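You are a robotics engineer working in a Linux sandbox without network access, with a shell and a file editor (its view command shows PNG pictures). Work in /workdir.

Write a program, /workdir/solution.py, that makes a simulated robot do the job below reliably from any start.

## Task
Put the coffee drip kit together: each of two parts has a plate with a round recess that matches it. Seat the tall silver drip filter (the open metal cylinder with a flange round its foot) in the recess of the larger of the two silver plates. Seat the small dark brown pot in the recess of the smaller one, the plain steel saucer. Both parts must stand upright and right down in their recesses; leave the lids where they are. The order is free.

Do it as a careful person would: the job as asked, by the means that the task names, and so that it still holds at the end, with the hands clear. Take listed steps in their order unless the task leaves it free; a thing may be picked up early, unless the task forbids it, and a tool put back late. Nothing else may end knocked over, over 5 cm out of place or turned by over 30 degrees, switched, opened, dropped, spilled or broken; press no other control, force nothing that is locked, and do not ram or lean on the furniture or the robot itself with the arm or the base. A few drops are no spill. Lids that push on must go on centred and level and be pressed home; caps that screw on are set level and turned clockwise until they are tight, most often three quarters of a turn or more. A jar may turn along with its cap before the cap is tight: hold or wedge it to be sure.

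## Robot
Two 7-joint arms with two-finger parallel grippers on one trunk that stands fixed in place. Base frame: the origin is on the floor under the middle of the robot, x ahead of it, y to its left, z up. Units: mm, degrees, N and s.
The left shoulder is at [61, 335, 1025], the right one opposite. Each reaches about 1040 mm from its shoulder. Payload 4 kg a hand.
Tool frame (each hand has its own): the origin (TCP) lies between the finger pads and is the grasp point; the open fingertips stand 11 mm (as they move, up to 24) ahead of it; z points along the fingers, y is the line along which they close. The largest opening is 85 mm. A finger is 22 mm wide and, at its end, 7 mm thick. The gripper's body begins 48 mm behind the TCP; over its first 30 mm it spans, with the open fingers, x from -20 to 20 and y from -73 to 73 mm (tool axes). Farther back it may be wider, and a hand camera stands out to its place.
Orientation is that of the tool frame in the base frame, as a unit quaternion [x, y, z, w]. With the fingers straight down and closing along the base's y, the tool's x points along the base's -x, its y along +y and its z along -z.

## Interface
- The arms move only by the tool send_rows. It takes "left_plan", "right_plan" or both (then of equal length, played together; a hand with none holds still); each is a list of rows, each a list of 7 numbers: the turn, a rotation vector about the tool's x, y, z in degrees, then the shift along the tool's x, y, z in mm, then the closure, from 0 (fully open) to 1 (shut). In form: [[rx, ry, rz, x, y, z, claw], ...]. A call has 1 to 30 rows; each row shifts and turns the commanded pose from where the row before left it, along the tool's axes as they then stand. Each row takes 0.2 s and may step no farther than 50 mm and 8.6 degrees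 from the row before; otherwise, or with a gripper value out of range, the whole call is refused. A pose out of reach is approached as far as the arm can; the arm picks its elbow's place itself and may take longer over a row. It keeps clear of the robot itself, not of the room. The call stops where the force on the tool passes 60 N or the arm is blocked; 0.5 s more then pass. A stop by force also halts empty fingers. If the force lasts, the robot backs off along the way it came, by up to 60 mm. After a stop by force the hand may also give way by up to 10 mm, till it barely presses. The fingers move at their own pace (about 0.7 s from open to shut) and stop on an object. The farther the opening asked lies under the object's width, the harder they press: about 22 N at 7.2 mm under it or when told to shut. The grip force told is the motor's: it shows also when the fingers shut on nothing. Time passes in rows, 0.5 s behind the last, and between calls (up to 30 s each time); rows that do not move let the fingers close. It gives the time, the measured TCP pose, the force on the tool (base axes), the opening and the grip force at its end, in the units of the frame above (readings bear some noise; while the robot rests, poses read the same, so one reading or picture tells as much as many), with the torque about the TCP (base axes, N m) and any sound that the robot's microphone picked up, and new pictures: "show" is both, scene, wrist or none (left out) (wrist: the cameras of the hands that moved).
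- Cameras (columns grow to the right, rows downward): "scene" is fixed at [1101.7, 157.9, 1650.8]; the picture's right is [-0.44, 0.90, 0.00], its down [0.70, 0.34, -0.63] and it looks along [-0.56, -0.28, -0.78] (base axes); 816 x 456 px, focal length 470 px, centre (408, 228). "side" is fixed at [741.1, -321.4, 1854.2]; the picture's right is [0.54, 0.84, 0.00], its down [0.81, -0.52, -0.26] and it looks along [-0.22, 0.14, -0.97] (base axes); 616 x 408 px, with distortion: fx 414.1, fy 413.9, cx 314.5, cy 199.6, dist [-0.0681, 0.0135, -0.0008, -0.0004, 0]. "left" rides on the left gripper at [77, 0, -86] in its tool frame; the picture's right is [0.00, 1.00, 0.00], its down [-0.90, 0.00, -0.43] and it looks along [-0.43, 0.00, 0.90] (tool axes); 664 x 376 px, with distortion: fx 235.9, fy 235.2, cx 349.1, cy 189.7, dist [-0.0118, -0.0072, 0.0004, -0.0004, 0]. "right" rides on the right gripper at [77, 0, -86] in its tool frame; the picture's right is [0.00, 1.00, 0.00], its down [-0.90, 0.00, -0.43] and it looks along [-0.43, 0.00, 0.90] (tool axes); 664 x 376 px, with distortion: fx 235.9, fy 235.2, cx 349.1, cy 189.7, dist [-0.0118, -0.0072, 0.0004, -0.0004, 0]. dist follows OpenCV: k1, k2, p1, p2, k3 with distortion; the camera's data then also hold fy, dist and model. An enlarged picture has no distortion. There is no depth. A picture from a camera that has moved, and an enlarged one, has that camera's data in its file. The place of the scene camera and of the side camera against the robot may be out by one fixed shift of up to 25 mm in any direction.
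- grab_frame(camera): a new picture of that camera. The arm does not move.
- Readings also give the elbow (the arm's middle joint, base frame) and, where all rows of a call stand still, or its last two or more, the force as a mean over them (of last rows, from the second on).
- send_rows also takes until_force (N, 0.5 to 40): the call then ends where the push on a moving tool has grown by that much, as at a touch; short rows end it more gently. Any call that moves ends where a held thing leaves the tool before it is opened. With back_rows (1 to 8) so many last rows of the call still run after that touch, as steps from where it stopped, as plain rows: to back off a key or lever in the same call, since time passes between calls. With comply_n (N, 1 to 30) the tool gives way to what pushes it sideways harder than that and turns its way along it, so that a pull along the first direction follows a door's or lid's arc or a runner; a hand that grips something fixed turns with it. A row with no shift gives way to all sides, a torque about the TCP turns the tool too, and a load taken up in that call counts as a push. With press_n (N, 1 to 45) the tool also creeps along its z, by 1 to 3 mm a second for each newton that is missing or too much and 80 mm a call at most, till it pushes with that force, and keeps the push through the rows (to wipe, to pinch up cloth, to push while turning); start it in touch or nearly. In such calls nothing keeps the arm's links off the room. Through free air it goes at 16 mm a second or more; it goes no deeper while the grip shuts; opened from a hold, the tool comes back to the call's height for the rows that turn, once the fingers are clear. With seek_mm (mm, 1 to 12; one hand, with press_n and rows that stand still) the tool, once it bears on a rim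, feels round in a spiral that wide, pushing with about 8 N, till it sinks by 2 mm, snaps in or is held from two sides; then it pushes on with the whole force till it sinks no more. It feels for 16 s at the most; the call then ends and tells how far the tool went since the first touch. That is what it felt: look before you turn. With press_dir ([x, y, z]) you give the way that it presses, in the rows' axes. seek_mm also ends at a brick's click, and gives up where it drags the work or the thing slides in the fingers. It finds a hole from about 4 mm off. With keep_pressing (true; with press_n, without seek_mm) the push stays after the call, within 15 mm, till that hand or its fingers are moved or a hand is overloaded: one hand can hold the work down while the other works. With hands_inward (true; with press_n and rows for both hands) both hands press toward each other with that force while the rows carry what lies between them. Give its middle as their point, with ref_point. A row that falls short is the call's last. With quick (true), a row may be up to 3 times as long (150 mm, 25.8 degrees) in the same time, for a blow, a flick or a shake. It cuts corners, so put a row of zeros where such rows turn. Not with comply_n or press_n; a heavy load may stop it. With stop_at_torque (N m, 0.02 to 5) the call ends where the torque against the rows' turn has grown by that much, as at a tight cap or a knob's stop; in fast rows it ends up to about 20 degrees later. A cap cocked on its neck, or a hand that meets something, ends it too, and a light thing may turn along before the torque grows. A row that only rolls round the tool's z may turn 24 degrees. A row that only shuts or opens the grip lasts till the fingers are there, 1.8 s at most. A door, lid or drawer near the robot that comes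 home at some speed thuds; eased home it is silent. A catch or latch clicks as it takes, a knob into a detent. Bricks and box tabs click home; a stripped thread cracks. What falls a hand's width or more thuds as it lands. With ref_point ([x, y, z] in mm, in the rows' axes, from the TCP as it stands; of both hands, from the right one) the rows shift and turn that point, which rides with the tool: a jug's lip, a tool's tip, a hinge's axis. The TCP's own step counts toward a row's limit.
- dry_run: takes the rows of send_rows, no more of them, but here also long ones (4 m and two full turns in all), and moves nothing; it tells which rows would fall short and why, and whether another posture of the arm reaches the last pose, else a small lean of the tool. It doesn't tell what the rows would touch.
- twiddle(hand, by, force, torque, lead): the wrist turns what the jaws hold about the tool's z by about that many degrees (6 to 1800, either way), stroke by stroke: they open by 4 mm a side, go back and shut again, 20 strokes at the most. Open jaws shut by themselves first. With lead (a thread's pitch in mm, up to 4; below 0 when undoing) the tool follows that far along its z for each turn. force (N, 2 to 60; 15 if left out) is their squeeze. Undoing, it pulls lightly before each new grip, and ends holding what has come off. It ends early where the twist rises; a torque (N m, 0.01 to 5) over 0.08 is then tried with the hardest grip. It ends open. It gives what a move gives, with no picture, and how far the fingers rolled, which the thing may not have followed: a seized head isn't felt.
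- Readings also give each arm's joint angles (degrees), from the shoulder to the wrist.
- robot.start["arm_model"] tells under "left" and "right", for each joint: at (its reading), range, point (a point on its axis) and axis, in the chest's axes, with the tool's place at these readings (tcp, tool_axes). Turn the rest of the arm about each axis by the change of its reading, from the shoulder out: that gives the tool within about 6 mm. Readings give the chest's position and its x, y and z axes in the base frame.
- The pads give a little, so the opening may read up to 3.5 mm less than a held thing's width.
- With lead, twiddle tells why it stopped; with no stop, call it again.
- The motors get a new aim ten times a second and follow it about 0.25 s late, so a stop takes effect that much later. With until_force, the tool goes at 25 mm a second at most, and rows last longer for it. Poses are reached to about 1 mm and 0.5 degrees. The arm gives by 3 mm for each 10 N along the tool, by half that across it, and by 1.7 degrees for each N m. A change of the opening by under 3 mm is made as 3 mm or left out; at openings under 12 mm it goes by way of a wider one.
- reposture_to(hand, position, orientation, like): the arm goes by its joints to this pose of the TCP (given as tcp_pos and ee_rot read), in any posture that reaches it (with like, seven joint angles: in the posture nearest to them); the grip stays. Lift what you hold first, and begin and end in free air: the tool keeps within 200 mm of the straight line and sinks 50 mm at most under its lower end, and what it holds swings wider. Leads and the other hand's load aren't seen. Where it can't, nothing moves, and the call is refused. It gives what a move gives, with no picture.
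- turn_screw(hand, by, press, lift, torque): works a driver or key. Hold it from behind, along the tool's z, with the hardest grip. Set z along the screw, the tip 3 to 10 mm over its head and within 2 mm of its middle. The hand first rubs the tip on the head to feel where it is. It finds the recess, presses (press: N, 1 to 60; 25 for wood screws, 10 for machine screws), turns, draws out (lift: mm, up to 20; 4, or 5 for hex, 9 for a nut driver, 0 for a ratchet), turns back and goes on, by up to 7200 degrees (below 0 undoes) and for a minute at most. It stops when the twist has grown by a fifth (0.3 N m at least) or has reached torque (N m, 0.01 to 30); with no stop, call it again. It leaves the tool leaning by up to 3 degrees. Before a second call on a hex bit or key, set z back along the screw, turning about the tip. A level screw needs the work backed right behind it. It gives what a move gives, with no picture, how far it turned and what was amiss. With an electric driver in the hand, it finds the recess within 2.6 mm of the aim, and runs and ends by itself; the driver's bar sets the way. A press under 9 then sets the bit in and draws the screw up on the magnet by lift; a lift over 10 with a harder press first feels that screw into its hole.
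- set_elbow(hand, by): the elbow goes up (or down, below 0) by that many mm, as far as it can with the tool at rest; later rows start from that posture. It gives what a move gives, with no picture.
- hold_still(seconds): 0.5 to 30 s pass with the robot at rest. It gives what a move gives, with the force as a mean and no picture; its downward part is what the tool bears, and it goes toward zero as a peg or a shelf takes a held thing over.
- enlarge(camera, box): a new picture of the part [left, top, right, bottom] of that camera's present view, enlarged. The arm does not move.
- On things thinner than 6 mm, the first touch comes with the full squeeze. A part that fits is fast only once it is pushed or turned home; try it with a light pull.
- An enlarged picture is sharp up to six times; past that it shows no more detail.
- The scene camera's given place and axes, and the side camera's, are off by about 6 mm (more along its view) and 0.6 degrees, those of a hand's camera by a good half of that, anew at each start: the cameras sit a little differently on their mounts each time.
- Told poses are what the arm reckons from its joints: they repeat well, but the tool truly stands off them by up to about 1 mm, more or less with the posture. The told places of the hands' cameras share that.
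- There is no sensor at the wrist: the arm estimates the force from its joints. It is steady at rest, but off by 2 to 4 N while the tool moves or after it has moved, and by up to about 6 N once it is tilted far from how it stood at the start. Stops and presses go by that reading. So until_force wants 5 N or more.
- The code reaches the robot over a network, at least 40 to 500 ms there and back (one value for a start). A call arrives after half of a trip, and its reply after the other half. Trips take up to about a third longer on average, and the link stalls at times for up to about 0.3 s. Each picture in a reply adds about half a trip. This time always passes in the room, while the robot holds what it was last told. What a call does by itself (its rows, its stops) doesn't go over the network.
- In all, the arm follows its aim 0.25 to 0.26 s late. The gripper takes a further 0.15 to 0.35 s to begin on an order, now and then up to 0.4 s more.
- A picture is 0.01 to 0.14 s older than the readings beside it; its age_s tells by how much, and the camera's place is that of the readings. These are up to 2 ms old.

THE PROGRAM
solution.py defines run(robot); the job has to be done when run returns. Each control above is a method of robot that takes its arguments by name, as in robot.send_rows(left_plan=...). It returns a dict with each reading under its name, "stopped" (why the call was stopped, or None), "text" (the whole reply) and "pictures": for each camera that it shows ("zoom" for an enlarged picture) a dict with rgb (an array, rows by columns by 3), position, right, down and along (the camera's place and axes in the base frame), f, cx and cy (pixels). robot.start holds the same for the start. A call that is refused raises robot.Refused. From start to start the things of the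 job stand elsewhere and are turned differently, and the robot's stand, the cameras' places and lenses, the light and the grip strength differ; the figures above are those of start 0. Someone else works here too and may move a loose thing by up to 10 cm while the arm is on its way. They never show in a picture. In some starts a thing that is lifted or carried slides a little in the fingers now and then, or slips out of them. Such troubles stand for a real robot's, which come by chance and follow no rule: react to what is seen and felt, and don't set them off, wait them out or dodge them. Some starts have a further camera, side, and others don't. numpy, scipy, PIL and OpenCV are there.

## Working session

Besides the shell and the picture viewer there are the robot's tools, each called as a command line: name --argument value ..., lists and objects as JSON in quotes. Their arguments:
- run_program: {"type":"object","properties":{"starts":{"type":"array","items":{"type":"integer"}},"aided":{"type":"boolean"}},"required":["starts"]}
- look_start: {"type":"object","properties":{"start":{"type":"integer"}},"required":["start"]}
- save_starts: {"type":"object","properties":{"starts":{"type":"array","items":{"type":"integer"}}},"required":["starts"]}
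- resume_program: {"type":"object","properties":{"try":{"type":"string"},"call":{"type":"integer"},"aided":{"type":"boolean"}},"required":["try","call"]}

Start 0 reads:
clock: 0.0
left_tcp_pos: [433.9, 153.1, 1125.9]
left_ee_rot: [0.001, 1.0, 0.0, 0.001]
left_contact_force: [0.0, 0.0, 0.0]
left_ft_torque: [0.0, 0.0, 0.0]
left_grip_width: 85.1
left_grasp_force: 0.1
left_joint angles: [8.6, 15.1, -23.0, 75.5, 5.9, 90.5, 149.3]
left_elbow: [166.9, 320.1, 1432.0]
right_tcp_pos: [301.9, -578.8, 1066.0]
right_ee_rot: [0.0, 1.0, 0.0, 0.0]
right_contact_force: [0.0, 0.0, 0.0]
right_ft_torque: [0.0, 0.0, 0.0]
right_grip_width: 85.1
right_grasp_force: 0.1
right_joint angles: [-45.2, 5.5, 0.9, 97.0, -0.1, 77.5, -133.9]
right_elbow: [83.9, -362.0, 1444.0]
chest position: [0.1, -0.0, 1024.9]
chest axes: [[1.0, -0.0004, 0.0], [0.0004, 1.0, 0.0], [0.0, 0.0, 1.0]]
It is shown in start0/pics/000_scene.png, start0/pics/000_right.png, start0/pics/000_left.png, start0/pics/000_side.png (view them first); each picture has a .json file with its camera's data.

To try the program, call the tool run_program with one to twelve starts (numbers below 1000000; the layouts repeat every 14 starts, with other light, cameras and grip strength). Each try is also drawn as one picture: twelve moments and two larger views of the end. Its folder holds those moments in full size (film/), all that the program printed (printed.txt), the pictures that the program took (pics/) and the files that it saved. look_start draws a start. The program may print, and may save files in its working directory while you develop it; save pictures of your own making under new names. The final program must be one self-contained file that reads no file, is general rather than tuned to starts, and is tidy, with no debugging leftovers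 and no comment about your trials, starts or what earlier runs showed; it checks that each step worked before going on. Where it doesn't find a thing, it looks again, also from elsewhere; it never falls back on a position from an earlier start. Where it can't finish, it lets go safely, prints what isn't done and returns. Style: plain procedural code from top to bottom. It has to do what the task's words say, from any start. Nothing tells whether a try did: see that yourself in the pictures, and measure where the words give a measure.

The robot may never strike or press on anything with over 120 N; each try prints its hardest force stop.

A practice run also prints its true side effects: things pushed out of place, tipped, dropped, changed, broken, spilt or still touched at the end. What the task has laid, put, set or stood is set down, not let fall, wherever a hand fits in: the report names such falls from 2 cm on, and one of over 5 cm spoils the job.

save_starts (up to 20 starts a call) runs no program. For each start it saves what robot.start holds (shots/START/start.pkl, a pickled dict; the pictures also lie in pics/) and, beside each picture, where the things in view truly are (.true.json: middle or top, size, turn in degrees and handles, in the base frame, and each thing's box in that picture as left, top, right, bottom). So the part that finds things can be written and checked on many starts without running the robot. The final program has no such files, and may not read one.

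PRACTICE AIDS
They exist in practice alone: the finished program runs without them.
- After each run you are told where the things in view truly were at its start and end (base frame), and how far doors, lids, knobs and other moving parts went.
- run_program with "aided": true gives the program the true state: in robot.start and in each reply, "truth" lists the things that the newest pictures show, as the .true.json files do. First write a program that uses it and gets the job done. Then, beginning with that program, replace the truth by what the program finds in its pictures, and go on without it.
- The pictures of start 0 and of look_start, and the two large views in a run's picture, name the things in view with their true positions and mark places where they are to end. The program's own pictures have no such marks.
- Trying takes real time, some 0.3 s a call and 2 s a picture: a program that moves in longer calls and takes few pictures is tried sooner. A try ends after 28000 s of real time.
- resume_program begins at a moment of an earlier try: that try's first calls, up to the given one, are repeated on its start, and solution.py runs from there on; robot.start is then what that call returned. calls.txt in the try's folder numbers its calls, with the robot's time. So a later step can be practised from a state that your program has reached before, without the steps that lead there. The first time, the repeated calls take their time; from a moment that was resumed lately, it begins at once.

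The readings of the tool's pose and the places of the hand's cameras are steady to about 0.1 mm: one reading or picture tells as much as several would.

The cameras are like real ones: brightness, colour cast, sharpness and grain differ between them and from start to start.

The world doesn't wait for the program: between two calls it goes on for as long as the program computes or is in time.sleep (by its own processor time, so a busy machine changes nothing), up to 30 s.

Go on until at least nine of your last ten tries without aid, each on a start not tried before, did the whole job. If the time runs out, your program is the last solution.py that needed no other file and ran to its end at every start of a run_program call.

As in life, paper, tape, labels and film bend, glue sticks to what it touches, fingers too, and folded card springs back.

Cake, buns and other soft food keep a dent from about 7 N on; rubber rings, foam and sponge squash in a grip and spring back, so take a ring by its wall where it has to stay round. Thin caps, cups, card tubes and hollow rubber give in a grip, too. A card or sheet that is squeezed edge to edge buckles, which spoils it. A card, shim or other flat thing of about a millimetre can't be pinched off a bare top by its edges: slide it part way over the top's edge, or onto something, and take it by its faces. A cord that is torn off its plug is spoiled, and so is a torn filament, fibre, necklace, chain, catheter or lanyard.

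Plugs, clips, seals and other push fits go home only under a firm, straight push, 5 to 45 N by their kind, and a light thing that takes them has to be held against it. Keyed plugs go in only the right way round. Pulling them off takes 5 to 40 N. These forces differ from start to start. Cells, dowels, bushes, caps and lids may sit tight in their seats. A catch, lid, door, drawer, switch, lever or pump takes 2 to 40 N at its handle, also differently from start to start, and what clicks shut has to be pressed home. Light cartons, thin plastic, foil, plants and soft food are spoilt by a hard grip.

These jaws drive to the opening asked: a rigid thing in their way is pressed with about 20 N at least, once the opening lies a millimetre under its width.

```bash
cd /workdir; ls -laR . | head -50; cat start0/pics/*.json; nproc; free -g; python3 -c "import cv2, scipy, numpy; print(cv2.__version__, scipy.__version__, numpy.__version__)"
```

```text
.:
total 16
drwxr-xr-x  4 agent agent 4096 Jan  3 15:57 .
drwxr-xr-x 22 root  root  4096 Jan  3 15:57 ..
drwxr-xr-x  2 agent agent 4096 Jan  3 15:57 pics
drwxr-xr-x  3 agent agent 4096 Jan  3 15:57 start0

./pics:
total 8
drwxr-xr-x 2 agent agent 4096 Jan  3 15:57 .
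drwxr-xr-x 4 agent agent 4096 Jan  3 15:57 ..

./start0:
total 12
drwxr-xr-x 3 agent agent 4096 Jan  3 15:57 .
drwxr-xr-x 4 agent agent 4096 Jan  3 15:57 ..
drwxr-xr-x 2 agent agent 4096 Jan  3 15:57 pics

./start0/pics:
total 1608
drwxr-xr-x 2 agent agent   4096 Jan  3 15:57 .
drwxr-xr-x 3 agent agent   4096 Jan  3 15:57 ..
-rw-r--r-- 1 agent agent    273 Jan  1  1970 000_left.json
-rw-r--r-- 1 agent agent 318998 Jan  1  1970 000_left.png
-rw-r--r-- 1 agent agent    273 Jan  1  1970 000_right.json
-rw-r--r-- 1 agent agent 356893 Jan  1  1970 000_right.png
-rw-r--r-- 1 agent agent    195 Jan  1  1970 000_scene.json
-rw-r--r-- 1 agent agent 587826 Jan  1  1970 000_scene.png
-rw-r--r-- 1 agent agent    275 Jan  1  1970 000_side.json
-rw-r--r-- 1 agent agent 351188 Jan  1  1970 000_side.png
{"position": [356.4, 153.0, 1212.4], "right": [0.0031, 1.0, 0.0017], "down": [0.9025, -0.0035, 0.4307], "along": [0.4307, 0.0001, -0.9025], "f": 235.9, "cx": 349.1, "cy": 189.7, "fy": 235.2, "dist": [-0.0118, -0.0072, 0.0004, -0.0004, 0], "model": "radial", "age_s": 0.027}{"position": [224.9, -578.6, 1151.8], "right": [0.0014, 1.0, 0.0017], "down": [0.9036, -0.002, 0.4284], "along": [0.4284, 0.0009, -0.9036], "f": 235.9, "cx": 349.1, "cy": 189.7, "fy": 235.2, "dist": [-0.0118, -0.0072, 0.0004, -0.0004, 0], "model": "radial", "age_s": 0.028}{"position": [1101.7, 157.9, 1650.8], "right": [-0.439, 0.8985, 0.0], "down": [0.6987, 0.3414, -0.6288], "along": [-0.5649, -0.276, -0.7776], "f": 469.8, "cx": 408.0, "cy": 228.0, "age_s": 0.041}{"position": [741.1, -321.4, 1854.2], "right": [0.542, 0.8404, 0.0], "down": [0.8116, -0.5234, -0.2596], "along": [-0.2182, 0.1407, -0.9657], "f": 414.1, "cx": 314.5, "cy": 199.6, "fy": 413.9, "dist": [-0.0681, 0.0135, -0.0008, -0.0004, 0], "model": "radial", "age_s":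 0.027}2
               total        used        free      shared  buff/cache   available
Mem:               3           0           3           0           0           3
Swap:              0           0           0
4.12.0 1.16.1 2.3.5
```

View /workdir/start0/pics/000_scene.png

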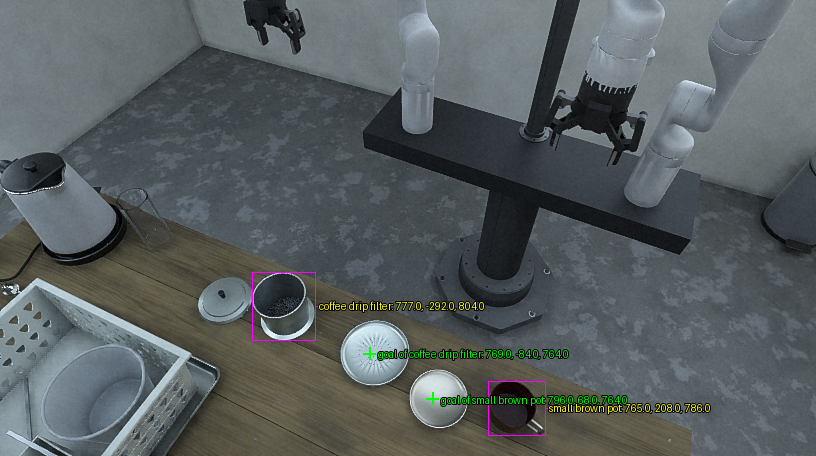

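View /workdir/start0/pics/000_right.png

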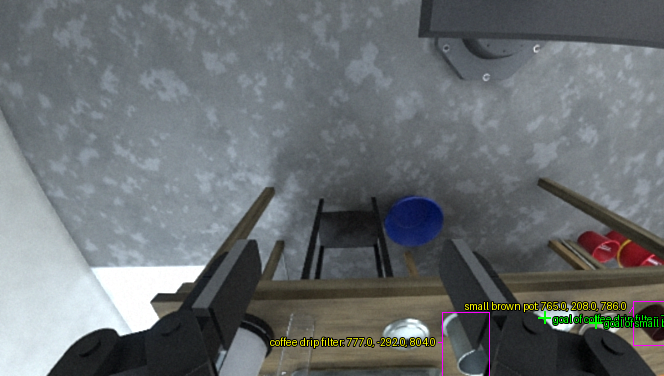

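View /workdir/start0/pics/000_left.png

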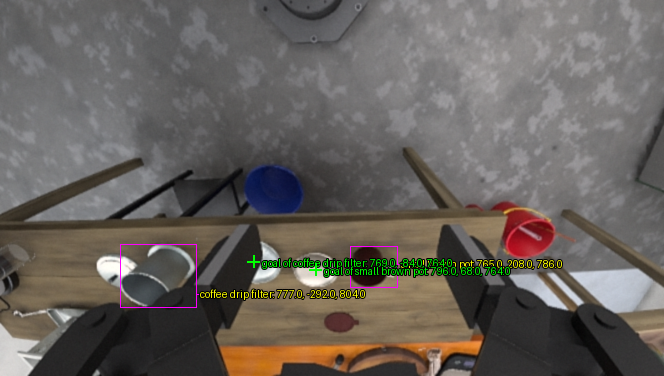

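View /workdir/start0/pics/000_side.png

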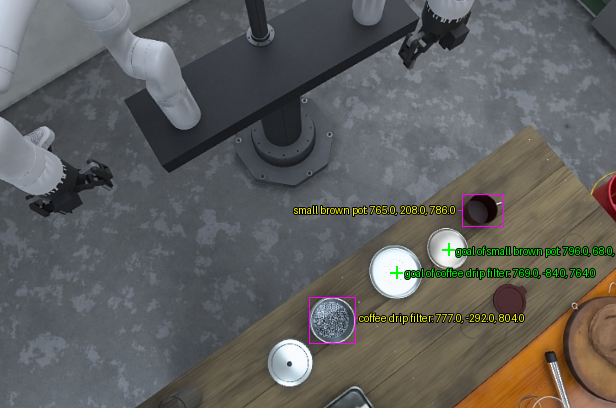

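save_starts --starts '[0,1,2,3,4,5,6,7,8,9,10,11,12,13]'

```text
shots/0: start.pkl, pics/000_scene.true.json, pics/000_right.true.json, pics/000_left.true.json, pics/000_side.true.json
shots/1: start.pkl, pics/000_scene.true.json, pics/000_right.true.json, pics/000_left.true.json, pics/000_side.true.json
shots/2: start.pkl, pics/000_scene.true.json, pics/000_right.true.json, pics/000_left.true.json, pics/000_side.true.json
shots/3: start.pkl, pics/000_scene.true.json, pics/000_right.true.json, pics/000_left.true.json, pics/000_side.true.json
shots/4: start.pkl, pics/000_scene.true.json, pics/000_right.true.json, pics/000_left.true.json, pics/000_side.true.json
shots/5: start.pkl, pics/000_scene.true.json, pics/000_right.true.json, pics/000_left.true.json, pics/000_side.true.json
shots/6: start.pkl, pics/000_scene.true.json, pics/000_right.true.json, pics/000_left.true.json, pics/000_side.true.json
shots/7: start.pkl, pics/000_scene.true.json, pics/000_right.true.json, pics/000_left.true.json, pics/000_side.true.json
shots/8: start.pkl, pics/000_scene.true.json, pics/000_right.true.json, pics/000_left.true.json, pics/000_side.true.json
shots/9: start.pkl, pics/000_scene.true.json, pics/000_right.true.json, pics/000_left.true.json, pics/000_side.true.json
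shots/10: start.pkl, pics/000_scene.true.json, pics/000_right.true.json, pics/000_left.true.json, pics/000_side.true.json
shots/11: start.pkl, pics/000_scene.true.json, pics/000_right.true.json, pics/000_left.true.json, pics/000_side.true.json
shots/12: start.pkl, pics/000_scene.true.json, pics/000_right.true.json, pics/000_left.true.json, pics/000_side.true.json
shots/13: start.pkl, pics/000_scene.true.json, pics/000_right.true.json, pics/000_left.true.json, pics/000_side.true.json
```

```bash
cd /workdir; ls -R shots/0; cat shots/0/pics/*.true.json; python3 -c "
import pickle
d=pickle.load(open('shots/0/start.pkl','rb'))
for k,v in d.items():
    if k=='pictures':
        for c,p in v.items(): print(c,{a:(b.shape if a=='rgb' else b) for a,b in p.items()})
    else: print(k,repr(v))
"
```

```text
shots/0:
pics
start.pkl

shots/0/pics:
000_left.json
000_left.png
000_left.true.json
000_right.json
000_right.png
000_right.true.json
000_scene.json
000_scene.png
000_scene.true.json
000_side.json
000_side.png
000_side.true.json
{"time_s": 0.0, "things": [{"name": "coffee drip filter", "centre": [777.0, -292.0, 804.0], "size": [111.0, 111.0, 88.0], "yaw": 169.0, "tilt": 0, "foot_top_z": [760.0, 848.0], "box": [120, 244, 196, 307]}, {"name": "phin plate", "top": [769.0, -84.0, 764.0], "size": [96.0, 96.0], "yaw": 2.0}, {"name": "small brown pot", "centre": [765.0, 208.0, 786.0], "size": [110.0, 80.0, 52.0], "yaw": -105.0, "tilt": 0, "foot_top_z": [760.0, 812.0], "box": [350, 246, 397, 287]}, {"name": "tin saucer", "top": [796.0, 68.0, 764.0], "size": [75.0, 75.0], "yaw": -90.0}]}{"time_s": 0.0, "things": [{"name": "coffee drip filter", "centre": [777.0, -292.0, 804.0], "size": [111.0, 111.0, 88.0], "yaw": 169.0, "tilt": 0, "foot_top_z": [760.0, 848.0], "box": [442, 312, 489, 377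]}, {"name": "phin plate", "top": [769.0, -84.0, 764.0], "size": [96.0, 96.0], "yaw": 2.0}, {"name": "small brown pot", "centre": [765.0, 208.0, 786.0], "size": [110.0, 80.0, 52.0], "yaw": -105.0, "tilt": 0, "foot_top_z": [760.0, 812.0], "box": [633, 301, 685, 345]}, {"name": "tin saucer", "top": [796.0, 68.0, 764.0], "size": [75.0, 75.0], "yaw": -90.0}]}{"time_s": 0.0, "things": [{"name": "coffee drip filter", "centre": [777.0, -292.0, 804.0], "size": [111.0, 111.0, 88.0], "yaw": 169.0, "tilt": 0, "foot_top_z": [760.0, 848.0], "box": [252, 272, 315, 340]}, {"name": "phin plate", "top": [769.0, -84.0, 764.0], "size": [96.0, 96.0], "yaw": 2.0}, {"name": "small brown pot", "centre": [765.0, 208.0, 786.0], "size": [110.0, 80.0, 52.0], "yaw": -105.0, "tilt": 0, "foot_top_z": [760.0, 812.0], "box": [488, 381, 545, 435]}, {"name": "tin saucer", "top": [796.0, 68.0, 764.0], "size": [75.0, 75.0], "yaw": -90.0}]}{"time_s": 0.0, "things": [{"name": "coffee drip filter", "centre": [777.0, -292.0, 804.0], "size": [111.0, 111.0, 88.0], "yaw": 169.0, "tilt": 0, "foot_top_z": [760.0, 848.0], "box": [309, 297, 355, 343]}, {"name": "phin plate", "top": [769.0, -84.0, 764.0], "size": [96.0, 96.0], "yaw": 2.0}, {"name": "small brown pot", "centre": [765.0, 208.0, 786.0], "size": [110.0, 80.0, 52.0], "yaw": -105.0, "tilt": 0, "foot_top_z": [760.0, 812.0], "box": [462, 194, 503, 226]}, {"name": "tin saucer", "top": [796.0, 68.0, 764.0], "size": [75.0, 75.0], "yaw": -90.0}]}stopped None
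text 'clock: 0.0\nleft_tcp_pos: [433.9, 153.1, 1125.9]\nleft_ee_rot: [0.001, 1.0, 0.0, 0.001]\nleft_contact_force: [0.0, 0.0, 0.0]\nleft_ft_torque: [0.0, 0.0, 0.0]\nleft_grip_width: 85.1\nleft_grasp_force: 0.1\nleft_joint angles: [8.6, 15.1, -23.0, 75.5, 5.9, 90.5, 149.3]\nleft_elbow: [166.9, 320.1, 1432.0]\nright_tcp_pos: [301.9, -578.8, 1066.0]\nright_ee_rot: [0.0, 1.0, 0.0, 0.0]\nright_contact_force: [0.0, 0.0, 0.0]\nright_ft_torque: [0.0, 0.0, 0.0]\nright_grip_width: 85.1\nright_grasp_force: 0.1\nright_joint angles: [-45.2, 5.5, 0.9, 97.0, -0.1, 77.5, -133.9]\nright_elbow: [83.9, -362.0, 1444.0]\nchest position: [0.1, -0.0, 1024.9]\nchest axes: [[1.0, -0.0004, 0.0], [0.0004, 1.0, 0.0], [0.0, 0.0, 1.0]]'
clock 0.0
left_tcp_pos [433.9, 153.1, 1125.9]
left_ee_rot [0.001, 1.0, 0.0, 0.001]
left_contact_force [0.0, 0.0, 0.0]
left_ft_torque [0.0, 0.0, 0.0]
left_grip_width 85.1
left_grasp_force 0.1
left_joint angles [8.6, 15.1, -23.0, 75.5, 5.9, 90.5, 149.3]
left_elbow [166.9, 320.1, 1432.0]
right_tcp_pos [301.9, -578.8, 1066.0]
right_ee_rot [0.0, 1.0, 0.0, 0.0]
right_contact_force [0.0, 0.0, 0.0]
right_ft_torque [0.0, 0.0, 0.0]
right_grip_width 85.1
right_grasp_force 0.1
right_joint angles [-45.2, 5.5, 0.9, 97.0, -0.1, 77.5, -133.9]
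right_elbow [83.9, -362.0, 1444.0]
chest position [0.1, -0.0, 1024.9]
chest axes [[1.0, -0.0004, 0.0], [0.0004, 1.0, 0.0], [0.0, 0.0, 1.0]]
scene {'position': array([1101.7,  157.9, 1650.8]), 'right': array([-0.439 ,  0.8985,  0.    ]), 'down': array([ 0.6987,  0.3414, -0.6288]), 'along': array([-0.5649, -0.276 , -0.7776]), 'f': 469.8, 'cx': 408.0, 'cy': 228.0, 'age_s': 0.041, 'rgb': (456, 816, 3)}
right {'position': array([ 224.9, -578.6, 1151.8]), 'right': array([0.0014, 1.    , 0.0017]), 'down': array([ 0.9036, -0.002 ,  0.4284]), 'along': array([ 4.284e-01,  9.000e-04, -9.036e-01]), 'f': 235.9, 'cx': 349.1, 'cy': 189.7, 'fy': 235.2, 'dist': array([-0.0118, -0.0072,  0.0004, -0.0004,  0.    ]), 'model': 'radial', 'age_s': 0.028, 'rgb': (376, 664, 3)}
left {'position': array([ 356.4,  153. , 1212.4]), 'right': array([0.0031, 1.    , 0.0017]), 'down': array([ 0.9025, -0.0035,  0.4307]), 'along': array([ 4.307e-01,  1.000e-04, -9.025e-01]), 'f': 235.9, 'cx': 349.1, 'cy': 189.7, 'fy': 235.2, 'dist': array([-0.0118, -0.0072,  0.0004, -0.0004,  0.    ]), 'model': 'radial', 'age_s': 0.027, 'rgb': (376, 664, 3)}
side {'position': array([ 741.1, -321.4, 1854.2]), 'right': array([0.542 , 0.8404, 0.    ]), 'down': array([ 0.8116, -0.5234, -0.2596]), 'along': array([-0.2182,  0.1407, -0.9657]), 'f': 414.1, 'cx': 314.5, 'cy': 199.6, 'fy': 413.9, 'dist': array([-0.0681,  0.0135, -0.0008, -0.0004,  0.    ]), 'model': 'radial', 'age_s': 0.027, 'rgb': (408, 616, 3)}
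arm_model {'left': {'at': [8.65, 15.07, -22.95, 75.51, 5.91, 90.5, 149.29], 'range': [[-175.0, 175.0], [-126.0, 126.0], [-175.0, 175.0], [2.0, 145.0], [-175.0, 175.0], [-117.0, 117.0], [-175.0, 175.0]], 'point': [[60.0, 330.0, -128.4], [60.8, 335.3, 0.0], [115.8, 333.4, 203.1], [166.6, 319.7, 406.9], [342.3, 207.5, 409.6], [433.2, 153.0, 410.7], [433.4, 153.0, 243.2]], 'axis': [[0.0, 0.0, -1.0], [0.1503, 0.9886, 0.0], [0.257, -0.0391, 0.9656], [0.5107, 0.8538, -0.1014], [0.8587, -0.5125, 0.0098], [0.5125, 0.8587, 0.0016], [0.0018, 0.0009, -1.0]], 'slides': [False, False, False, False, False, False, False], 'tcp': [433.7, 153.2, 101.2], 'tool_axes': [[-1.0, 0.0021, -0.0018], [0.0021, 1.0, 0.0009], [0.0018, 0.0009, -1.0]]}, 'right': {'at': [-45.2, 5.46, 0.92, 97.04, -0.09, 77.54, -133.87], 'range': [[-175.0, 175.0], [-126.0, 126.0], [-175.0, 175.0], [2.0, 145.0], [-175.0, 175.0], [-117.0, 117.0], [-175.0, 175.0]], 'point': [[60.0, -330.0, -128.4], [56.2, -333.8, 0.0], [65.8, -352.5, 209.4], [84.5, -362.3, 418.8], [230.1, -504.6, 373.7], [301.9, -579.0, 350.8], [301.9, -578.8, 183.3]], 'axis': [[0.0, 0.0, 1.0], [0.7096, 0.7046, 0.0], [-0.0671, 0.0676, -0.9955], [0.7207, 0.6932, -0.0015], [-0.6766, 0.7039, 0.2164], [0.721, 0.693, 0.0001], [0.0004, -0.0006, 1.0]], 'slides': [False, False, False, False, False, False, False], 'tcp': [301.9, -578.7, 41.3], 'tool_axes': [[-1.0, 0.0, 0.0004], [0.0, 1.0, 0.0006], [-0.0004, 0.0006, -1.0]]}}
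```

```bash
cd /workdir; python3 -c "
import pickle,json
import numpy as np, cv2
for s in range(14):
    d=pickle.load(open(f'shots/{s}/start.pkl','rb'))
    print(s, list(d['pictures']), d['left_tcp_pos'], d['right_tcp_pos'], d['chest position'], d['chest axes'][0], d['pictures']['scene']['position'], d['pictures']['left']['f'],d['pictures']['left']['rgb'].shape)
    T={}
    for c in d['pictures']:
        for t in json.load(open(f'shots/{s}/pics/000_{c}.true.json'))['things']: T[t['name']]=t
    for t in T.values(): print('    ',{k:v for k,v in t.items() if k!='box'})
for cam in ['scene','side','left','right']:
  for g in range(0,14,4):
    ims=[]
    for s in range(g,g+4):
        if s<14:
            im=cv2.imread(f'shots/{s}/pics/000_{cam}.png'); cv2.putText(im,str(s),(10,30),0,1,(0,255,255),2)
            ims.append(cv2.resize(im,(816,456)))
        else: ims.append(np.zeros((456,816,3),np.uint8))
    cv2.imwrite(f'pics/m_{cam}_{g}.png',np.vstack([np.hstack(ims[:2]),np.hstack(ims[2:])]))
"
```

```text
0 ['scene', 'right', 'left', 'side'] [433.9, 153.1, 1125.9] [301.9, -578.8, 1066.0] [0.1, -0.0, 1024.9] [1.0, -0.0004, 0.0] [1101.7  157.9 1650.8] 235.9 (376, 664, 3)
     {'name': 'coffee drip filter', 'centre': [777.0, -292.0, 804.0], 'size': [111.0, 111.0, 88.0], 'yaw': 169.0, 'tilt': 0, 'foot_top_z': [760.0, 848.0]}
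     {'name': 'phin plate', 'top': [769.0, -84.0, 764.0], 'size': [96.0, 96.0], 'yaw': 2.0}
     {'name': 'small brown pot', 'centre': [765.0, 208.0, 786.0], 'size': [110.0, 80.0, 52.0], 'yaw': -105.0, 'tilt': 0, 'foot_top_z': [760.0, 812.0]}
     {'name': 'tin saucer', 'top': [796.0, 68.0, 764.0], 'size': [75.0, 75.0], 'yaw': -90.0}
1 ['scene', 'right', 'left', 'side'] [419.4, 188.9, 1078.8] [314.8, -568.2, 1094.5] [0.1, -0.1, 1024.8] [1.0, 0.0001, 0.0] [  808.5 -1144.4  1808. ] 235.9 (376, 664, 3)
     {'name': 'coffee drip filter', 'centre': [837.0, -288.0, 804.0], 'size': [111.0, 111.0, 88.0], 'yaw': 83.0, 'tilt': 0, 'foot_top_z': [760.0, 848.0]}
     {'name': 'phin plate', 'top': [837.0, -109.0, 764.0], 'size': [96.0, 96.0], 'yaw': -93.0}
     {'name': 'small brown pot', 'centre': [926.0, 385.0, 786.0], 'size': [110.0, 80.0, 52.0], 'yaw': -95.0, 'tilt': 0, 'foot_top_z': [760.0, 812.0]}
     {'name': 'tin saucer', 'top': [859.0, 54.0, 764.0], 'size': [75.0, 75.0], 'yaw': 121.0}
2 ['scene', 'right', 'left', 'side'] [446.5, 109.4, 1037.7] [471.8, -269.9, 1076.4] [-0.1, -0.0, 1024.7] [1.0, -0.0004, 0.0] [ 905.  -694.7 1367.8] 235.9 (376, 664, 3)
     {'name': 'coffee drip filter', 'centre': [788.0, -311.0, 804.0], 'size': [111.0, 111.0, 88.0], 'yaw': 2.0, 'tilt': 0, 'foot_top_z': [760.0, 848.0]}
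     {'name': 'phin plate', 'top': [831.0, -116.0, 764.0], 'size': [96.0, 96.0], 'yaw': 56.0}
     {'name': 'small brown pot', 'centre': [702.0, 99.0, 786.0], 'size': [110.0, 80.0, 52.0], 'yaw': 1.0, 'tilt': 0, 'foot_top_z': [760.0, 812.0]}
     {'name': 'tin saucer', 'top': [836.0, 71.0, 764.0], 'size': [75.0, 75.0], 'yaw': -99.0}
3 ['scene', 'right', 'left', 'side'] [460.0, 289.7, 1060.1] [428.3, -168.6, 1081.3] [0.1, 0.1, 1024.8] [1.0, 0.0003, 0.0] [1303.8  215.9 1494.9] 235.9 (376, 664, 3)
     {'name': 'coffee drip filter', 'centre': [891.0, -191.0, 804.0], 'size': [111.0, 111.0, 88.0], 'yaw': 6.0, 'tilt': 0, 'foot_top_z': [760.0, 848.0]}
     {'name': 'phin plate', 'top': [885.0, -12.0, 764.0], 'size': [96.0, 96.0], 'yaw': 28.0}
     {'name': 'small brown pot', 'centre': [824.0, 338.0, 786.0], 'size': [110.0, 80.0, 52.0], 'yaw': 177.0, 'tilt': 0, 'foot_top_z': [760.0, 812.0]}
     {'name': 'tin saucer', 'top': [750.0, 149.0, 764.0], 'size': [75.0, 75.0], 'yaw': 89.0}
     {'name': 'steel saucer', 'centre': [750.0, 149.0, 765.0], 'size': [108.0, 105.0, 9.0], 'yaw': 89.0, 'tilt': 0, 'foot_top_z': [760.0, 769.0]}
4 ['scene', 'right', 'left', 'side'] [491.9, 230.2, 1037.8] [481.0, -252.9, 1060.5] [-0.2, 0.1, 1024.8] [1.0, -0.0005, 0.0] [ 830.1 -793.7 1833. ] 235.9 (376, 664, 3)
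     {'name': 'coffee drip filter', 'centre': [673.0, -310.0, 804.0], 'size': [111.0, 111.0, 88.0], 'yaw': 121.0, 'tilt': 0, 'foot_top_z': [760.0, 848.0]}
     {'name': 'phin plate', 'top': [867.0, -70.0, 764.0], 'size': [96.0, 96.0], 'yaw': -1.0}
     {'name': 'small brown pot', 'centre': [765.0, 382.0, 786.0], 'size': [110.0, 80.0, 52.0], 'yaw': -62.0, 'tilt': 0, 'foot_top_z': [760.0, 812.0]}
     {'name': 'tin saucer', 'top': [675.0, 23.0, 764.0], 'size': [75.0, 75.0], 'yaw': 55.0}
     {'name': 'steel saucer', 'centre': [675.0, 23.0, 765.0], 'size': [108.0, 105.0, 9.0], 'yaw': 55.0, 'tilt': 0, 'foot_top_z': [760.0, 769.0]}
     {'name': 'filter lid', 'centre': [724.0, -486.0, 778.0], 'size': [118.0, 118.0, 37.0], 'yaw': -92.0, 'tilt': 0, 'foot_top_z': [760.0, 797.0]}
5 ['scene', 'right', 'left', 'side'] [438.9, 137.0, 1125.9] [516.2, -169.6, 1038.2] [0.1, 0.2, 1025.0] [1.0, -0.0003, 0.0] [1143.  -430.8 1536.2] 235.9 (376, 664, 3)
     {'name': 'coffee drip filter', 'centre': [634.0, -350.0, 804.0], 'size': [111.0, 111.0, 88.0], 'yaw': -104.0, 'tilt': 0, 'foot_top_z': [760.0, 848.0]}
     {'name': 'phin plate', 'top': [754.0, -164.0, 764.0], 'size': [96.0, 96.0], 'yaw': -95.0}
     {'name': 'small brown pot', 'centre': [842.0, 344.0, 786.0], 'size': [110.0, 80.0, 52.0], 'yaw': 116.0, 'tilt': 0, 'foot_top_z': [760.0, 812.0]}
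     {'name': 'tin saucer', 'top': [775.0, 148.0, 764.0], 'size': [75.0, 75.0], 'yaw': 32.0}
     {'name': 'filter plate', 'centre': [754.0, -164.0, 765.0], 'size': [136.0, 133.0, 9.0], 'yaw': -95.0, 'tilt': 0, 'foot_top_z': [760.0, 769.0]}
6 ['scene', 'right', 'left', 'side'] [426.3, 172.1, 1115.7] [321.7, -559.1, 1104.0] [-0.2, 0.1, 1024.8] [1.0, -0.0003, 0.0] [1072.3 -731.2 1479.3] 235.9 (376, 664, 3)
     {'name': 'coffee drip filter', 'centre': [705.0, -242.0, 804.0], 'size': [111.0, 111.0, 88.0], 'yaw': -170.0, 'tilt': 0, 'foot_top_z': [760.0, 848.0]}
     {'name': 'phin plate', 'top': [788.0, -68.0, 764.0], 'size': [96.0, 96.0], 'yaw': -85.0}
     {'name': 'small brown pot', 'centre': [756.0, 299.0, 786.0], 'size': [110.0, 80.0, 52.0], 'yaw': 34.0, 'tilt': 0, 'foot_top_z': [760.0, 812.0]}
     {'name': 'tin saucer', 'top': [694.0, 139.0, 764.0], 'size': [75.0, 75.0], 'yaw': 127.0}
     {'name': 'steel saucer', 'centre': [694.0, 139.0, 765.0], 'size': [108.0, 105.0, 9.0], 'yaw': 127.0, 'tilt': 0, 'foot_top_z': [760.0, 769.0]}
7 ['scene', 'right', 'left', 'side'] [415.2, 197.9, 1130.8] [305.0, -573.8, 1074.6] [-0.0, 0.1, 1024.8] [1.0, -0.0002, 0.0] [1198.5 -508.3 1607.5] 235.9 (376, 664, 3)
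     {'name': 'coffee drip filter', 'centre': [811.0, -328.0, 804.0], 'size': [111.0, 111.0, 88.0], 'yaw': -74.0, 'tilt': 0, 'foot_top_z': [760.0, 848.0]}
     {'name': 'phin plate', 'top': [825.0, -122.0, 764.0], 'size': [96.0, 96.0], 'yaw': -88.0}
     {'name': 'small brown pot', 'centre': [727.0, 354.0, 786.0], 'size': [110.0, 80.0, 52.0], 'yaw': -166.0, 'tilt': 0, 'foot_top_z': [760.0, 812.0]}
     {'name': 'tin saucer', 'top': [802.0, 45.0, 764.0], 'size': [75.0, 75.0], 'yaw': 95.0}
8 ['scene', 'right', 'left', 'side'] [464.1, 282.8, 1033.3] [340.0, -537.6, 1095.1] [-0.0, -0.1, 1024.8] [1.0, 0.0, 0.0] [ 787.4  605.6 1705.1] 235.9 (376, 664, 3)
     {'name': 'coffee drip filter', 'centre': [756.0, -215.0, 804.0], 'size': [111.0, 111.0, 88.0], 'yaw': 134.0, 'tilt': 0, 'foot_top_z': [760.0, 848.0]}
     {'name': 'phin plate', 'top': [838.0, -45.0, 764.0], 'size': [96.0, 96.0], 'yaw': -88.0}
     {'name': 'small brown pot', 'centre': [718.0, 404.0, 786.0], 'size': [110.0, 80.0, 52.0], 'yaw': -20.0, 'tilt': 0, 'foot_top_z': [760.0, 812.0]}
     {'name': 'tin saucer', 'top': [783.0, 241.0, 764.0], 'size': [75.0, 75.0], 'yaw': 9.0}
     {'name': 'steel saucer', 'centre': [783.0, 241.0, 765.0], 'size': [108.0, 105.0, 9.0], 'yaw': 9.0, 'tilt': 0, 'foot_top_z': [760.0, 769.0]}
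9 ['scene', 'right', 'left', 'side'] [447.4, 106.7, 1034.0] [478.8, -256.8, 1080.7] [-0.0, -0.1, 1024.6] [1.0, -0.0005, 0.0] [1212.7  128.5 1487.7] 235.9 (376, 664, 3)
     {'name': 'coffee drip filter', 'centre': [738.0, -365.0, 804.0], 'size': [111.0, 111.0, 88.0], 'yaw': -162.0, 'tilt': 0, 'foot_top_z': [760.0, 848.0]}
     {'name': 'phin plate', 'top': [690.0, -167.0, 764.0], 'size': [96.0, 96.0], 'yaw': 177.0}
     {'name': 'small brown pot', 'centre': [677.0, 98.0, 786.0], 'size': [110.0, 80.0, 52.0], 'yaw': -170.0, 'tilt': 0, 'foot_top_z': [760.0, 812.0]}
     {'name': 'tin saucer', 'top': [841.0, 156.0, 764.0], 'size': [75.0, 75.0], 'yaw': 155.0}
     {'name': 'filter plate', 'centre': [690.0, -167.0, 765.0], 'size': [136.0, 133.0, 9.0], 'yaw': 177.0, 'tilt': 0, 'foot_top_z': [760.0, 769.0]}
10 ['scene', 'right', 'left', 'side'] [429.2, 165.6, 1072.5] [408.0, -211.0, 1130.3] [-0.1, -0.1, 1024.7] [1.0, -0.0002, 0.0] [ 601.2 -502.5 1604.8] 235.9 (376, 664, 3)
     {'name': 'coffee drip filter', 'centre': [633.0, -312.0, 804.0], 'size': [111.0, 111.0, 88.0], 'yaw': 175.0, 'tilt': 0, 'foot_top_z': [760.0, 848.0]}
     {'name': 'phin plate', 'top': [723.0, -84.0, 764.0], 'size': [96.0, 96.0], 'yaw': -24.0}
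     {'name': 'small brown pot', 'centre': [800.0, 210.0, 786.0], 'size': [110.0, 80.0, 52.0], 'yaw': 101.0, 'tilt': 0, 'foot_top_z': [760.0, 812.0]}
     {'name': 'tin saucer', 'top': [657.0, 104.0, 764.0], 'size': [75.0, 75.0], 'yaw': -96.0}
     {'name': 'steel saucer', 'centre': [657.0, 104.0, 765.0], 'size': [108.0, 105.0, 9.0], 'yaw': -96.0, 'tilt': 0, 'foot_top_z': [760.0, 769.0]}
11 ['scene', 'right', 'left', 'side'] [493.6, 226.7, 1046.7] [393.6, -665.1, 1029.1] [-0.1, -0.0, 1024.7] [1.0, 0.0, 0.0] [1232.9  148.2 1669. ] 235.9 (376, 664, 3)
     {'name': 'coffee drip filter', 'centre': [738.0, -296.0, 804.0], 'size': [111.0, 111.0, 88.0], 'yaw': -174.0, 'tilt': 0, 'foot_top_z': [760.0, 848.0]}
     {'name': 'phin plate', 'top': [821.0, -101.0, 764.0], 'size': [96.0, 96.0], 'yaw': -87.0}
     {'name': 'small brown pot', 'centre': [738.0, 266.0, 786.0], 'size': [110.0, 80.0, 52.0], 'yaw': -78.0, 'tilt': 0, 'foot_top_z': [760.0, 812.0]}
     {'name': 'tin saucer', 'top': [846.0, 57.0, 764.0], 'size': [75.0, 75.0], 'yaw': 130.0}
     {'name': 'tall glass', 'centre': [752.0, -705.0, 835.0], 'size': [64.0, 62.0, 150.0], 'yaw': -87.0, 'tilt': 0, 'foot_top_z': [760.0, 910.0]}
12 ['scene', 'right', 'left', 'side'] [401.8, 223.2, 1104.5] [318.0, -563.2, 1070.3] [-0.1, -0.0, 1024.8] [1.0, 0.0, 0.0] [ 728.1  719.3 1540.4] 235.9 (376, 664, 3)
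     {'name': 'coffee drip filter', 'centre': [733.0, -261.0, 804.0], 'size': [111.0, 111.0, 88.0], 'yaw': 22.0, 'tilt': 0, 'foot_top_z': [760.0, 848.0]}
     {'name': 'phin plate', 'top': [739.0, -95.0, 764.0], 'size': [96.0, 96.0], 'yaw': 91.0}
     {'name': 'small brown pot', 'centre': [803.0, 366.0, 786.0], 'size': [110.0, 80.0, 52.0], 'yaw': -9.0, 'tilt': 0, 'foot_top_z': [760.0, 812.0]}
     {'name': 'tin saucer', 'top': [784.0, 75.0, 764.0], 'size': [75.0, 75.0], 'yaw': 144.0}
13 ['scene', 'right', 'left', 'side'] [512.5, 180.4, 1032.7] [402.3, -655.6, 1039.2] [0.1, 0.3, 1024.7] [1.0, 0.0004, 0.0] [ 881.8  480.5 1687.3] 235.9 (376, 664, 3)
     {'name': 'coffee drip filter', 'centre': [768.0, -294.0, 804.0], 'size': [111.0, 111.0, 88.0], 'yaw': 131.0, 'tilt': 0, 'foot_top_z': [760.0, 848.0]}
     {'name': 'phin plate', 'top': [833.0, -135.0, 764.0], 'size': [96.0, 96.0], 'yaw': -92.0}
     {'name': 'small brown pot', 'centre': [880.0, 289.0, 786.0], 'size': [110.0, 80.0, 52.0], 'yaw': -165.0, 'tilt': 0, 'foot_top_z': [760.0, 812.0]}
     {'name': 'tin saucer', 'top': [863.0, 137.0, 764.0], 'size': [75.0, 75.0], 'yaw': -60.0}
     {'name': 'tall glass', 'centre': [714.0, -731.0, 835.0], 'size': [64.0, 62.0, 150.0], 'yaw': -92.0, 'tilt': 0, 'foot_top_z': [760.0, 910.0]}
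     {'name': 'steel saucer', 'centre': [863.0, 137.0, 765.0], 'size': [108.0, 105.0, 9.0], 'yaw': -60.0, 'tilt': 0, 'foot_top_z': [760.0, 769.0]}
```

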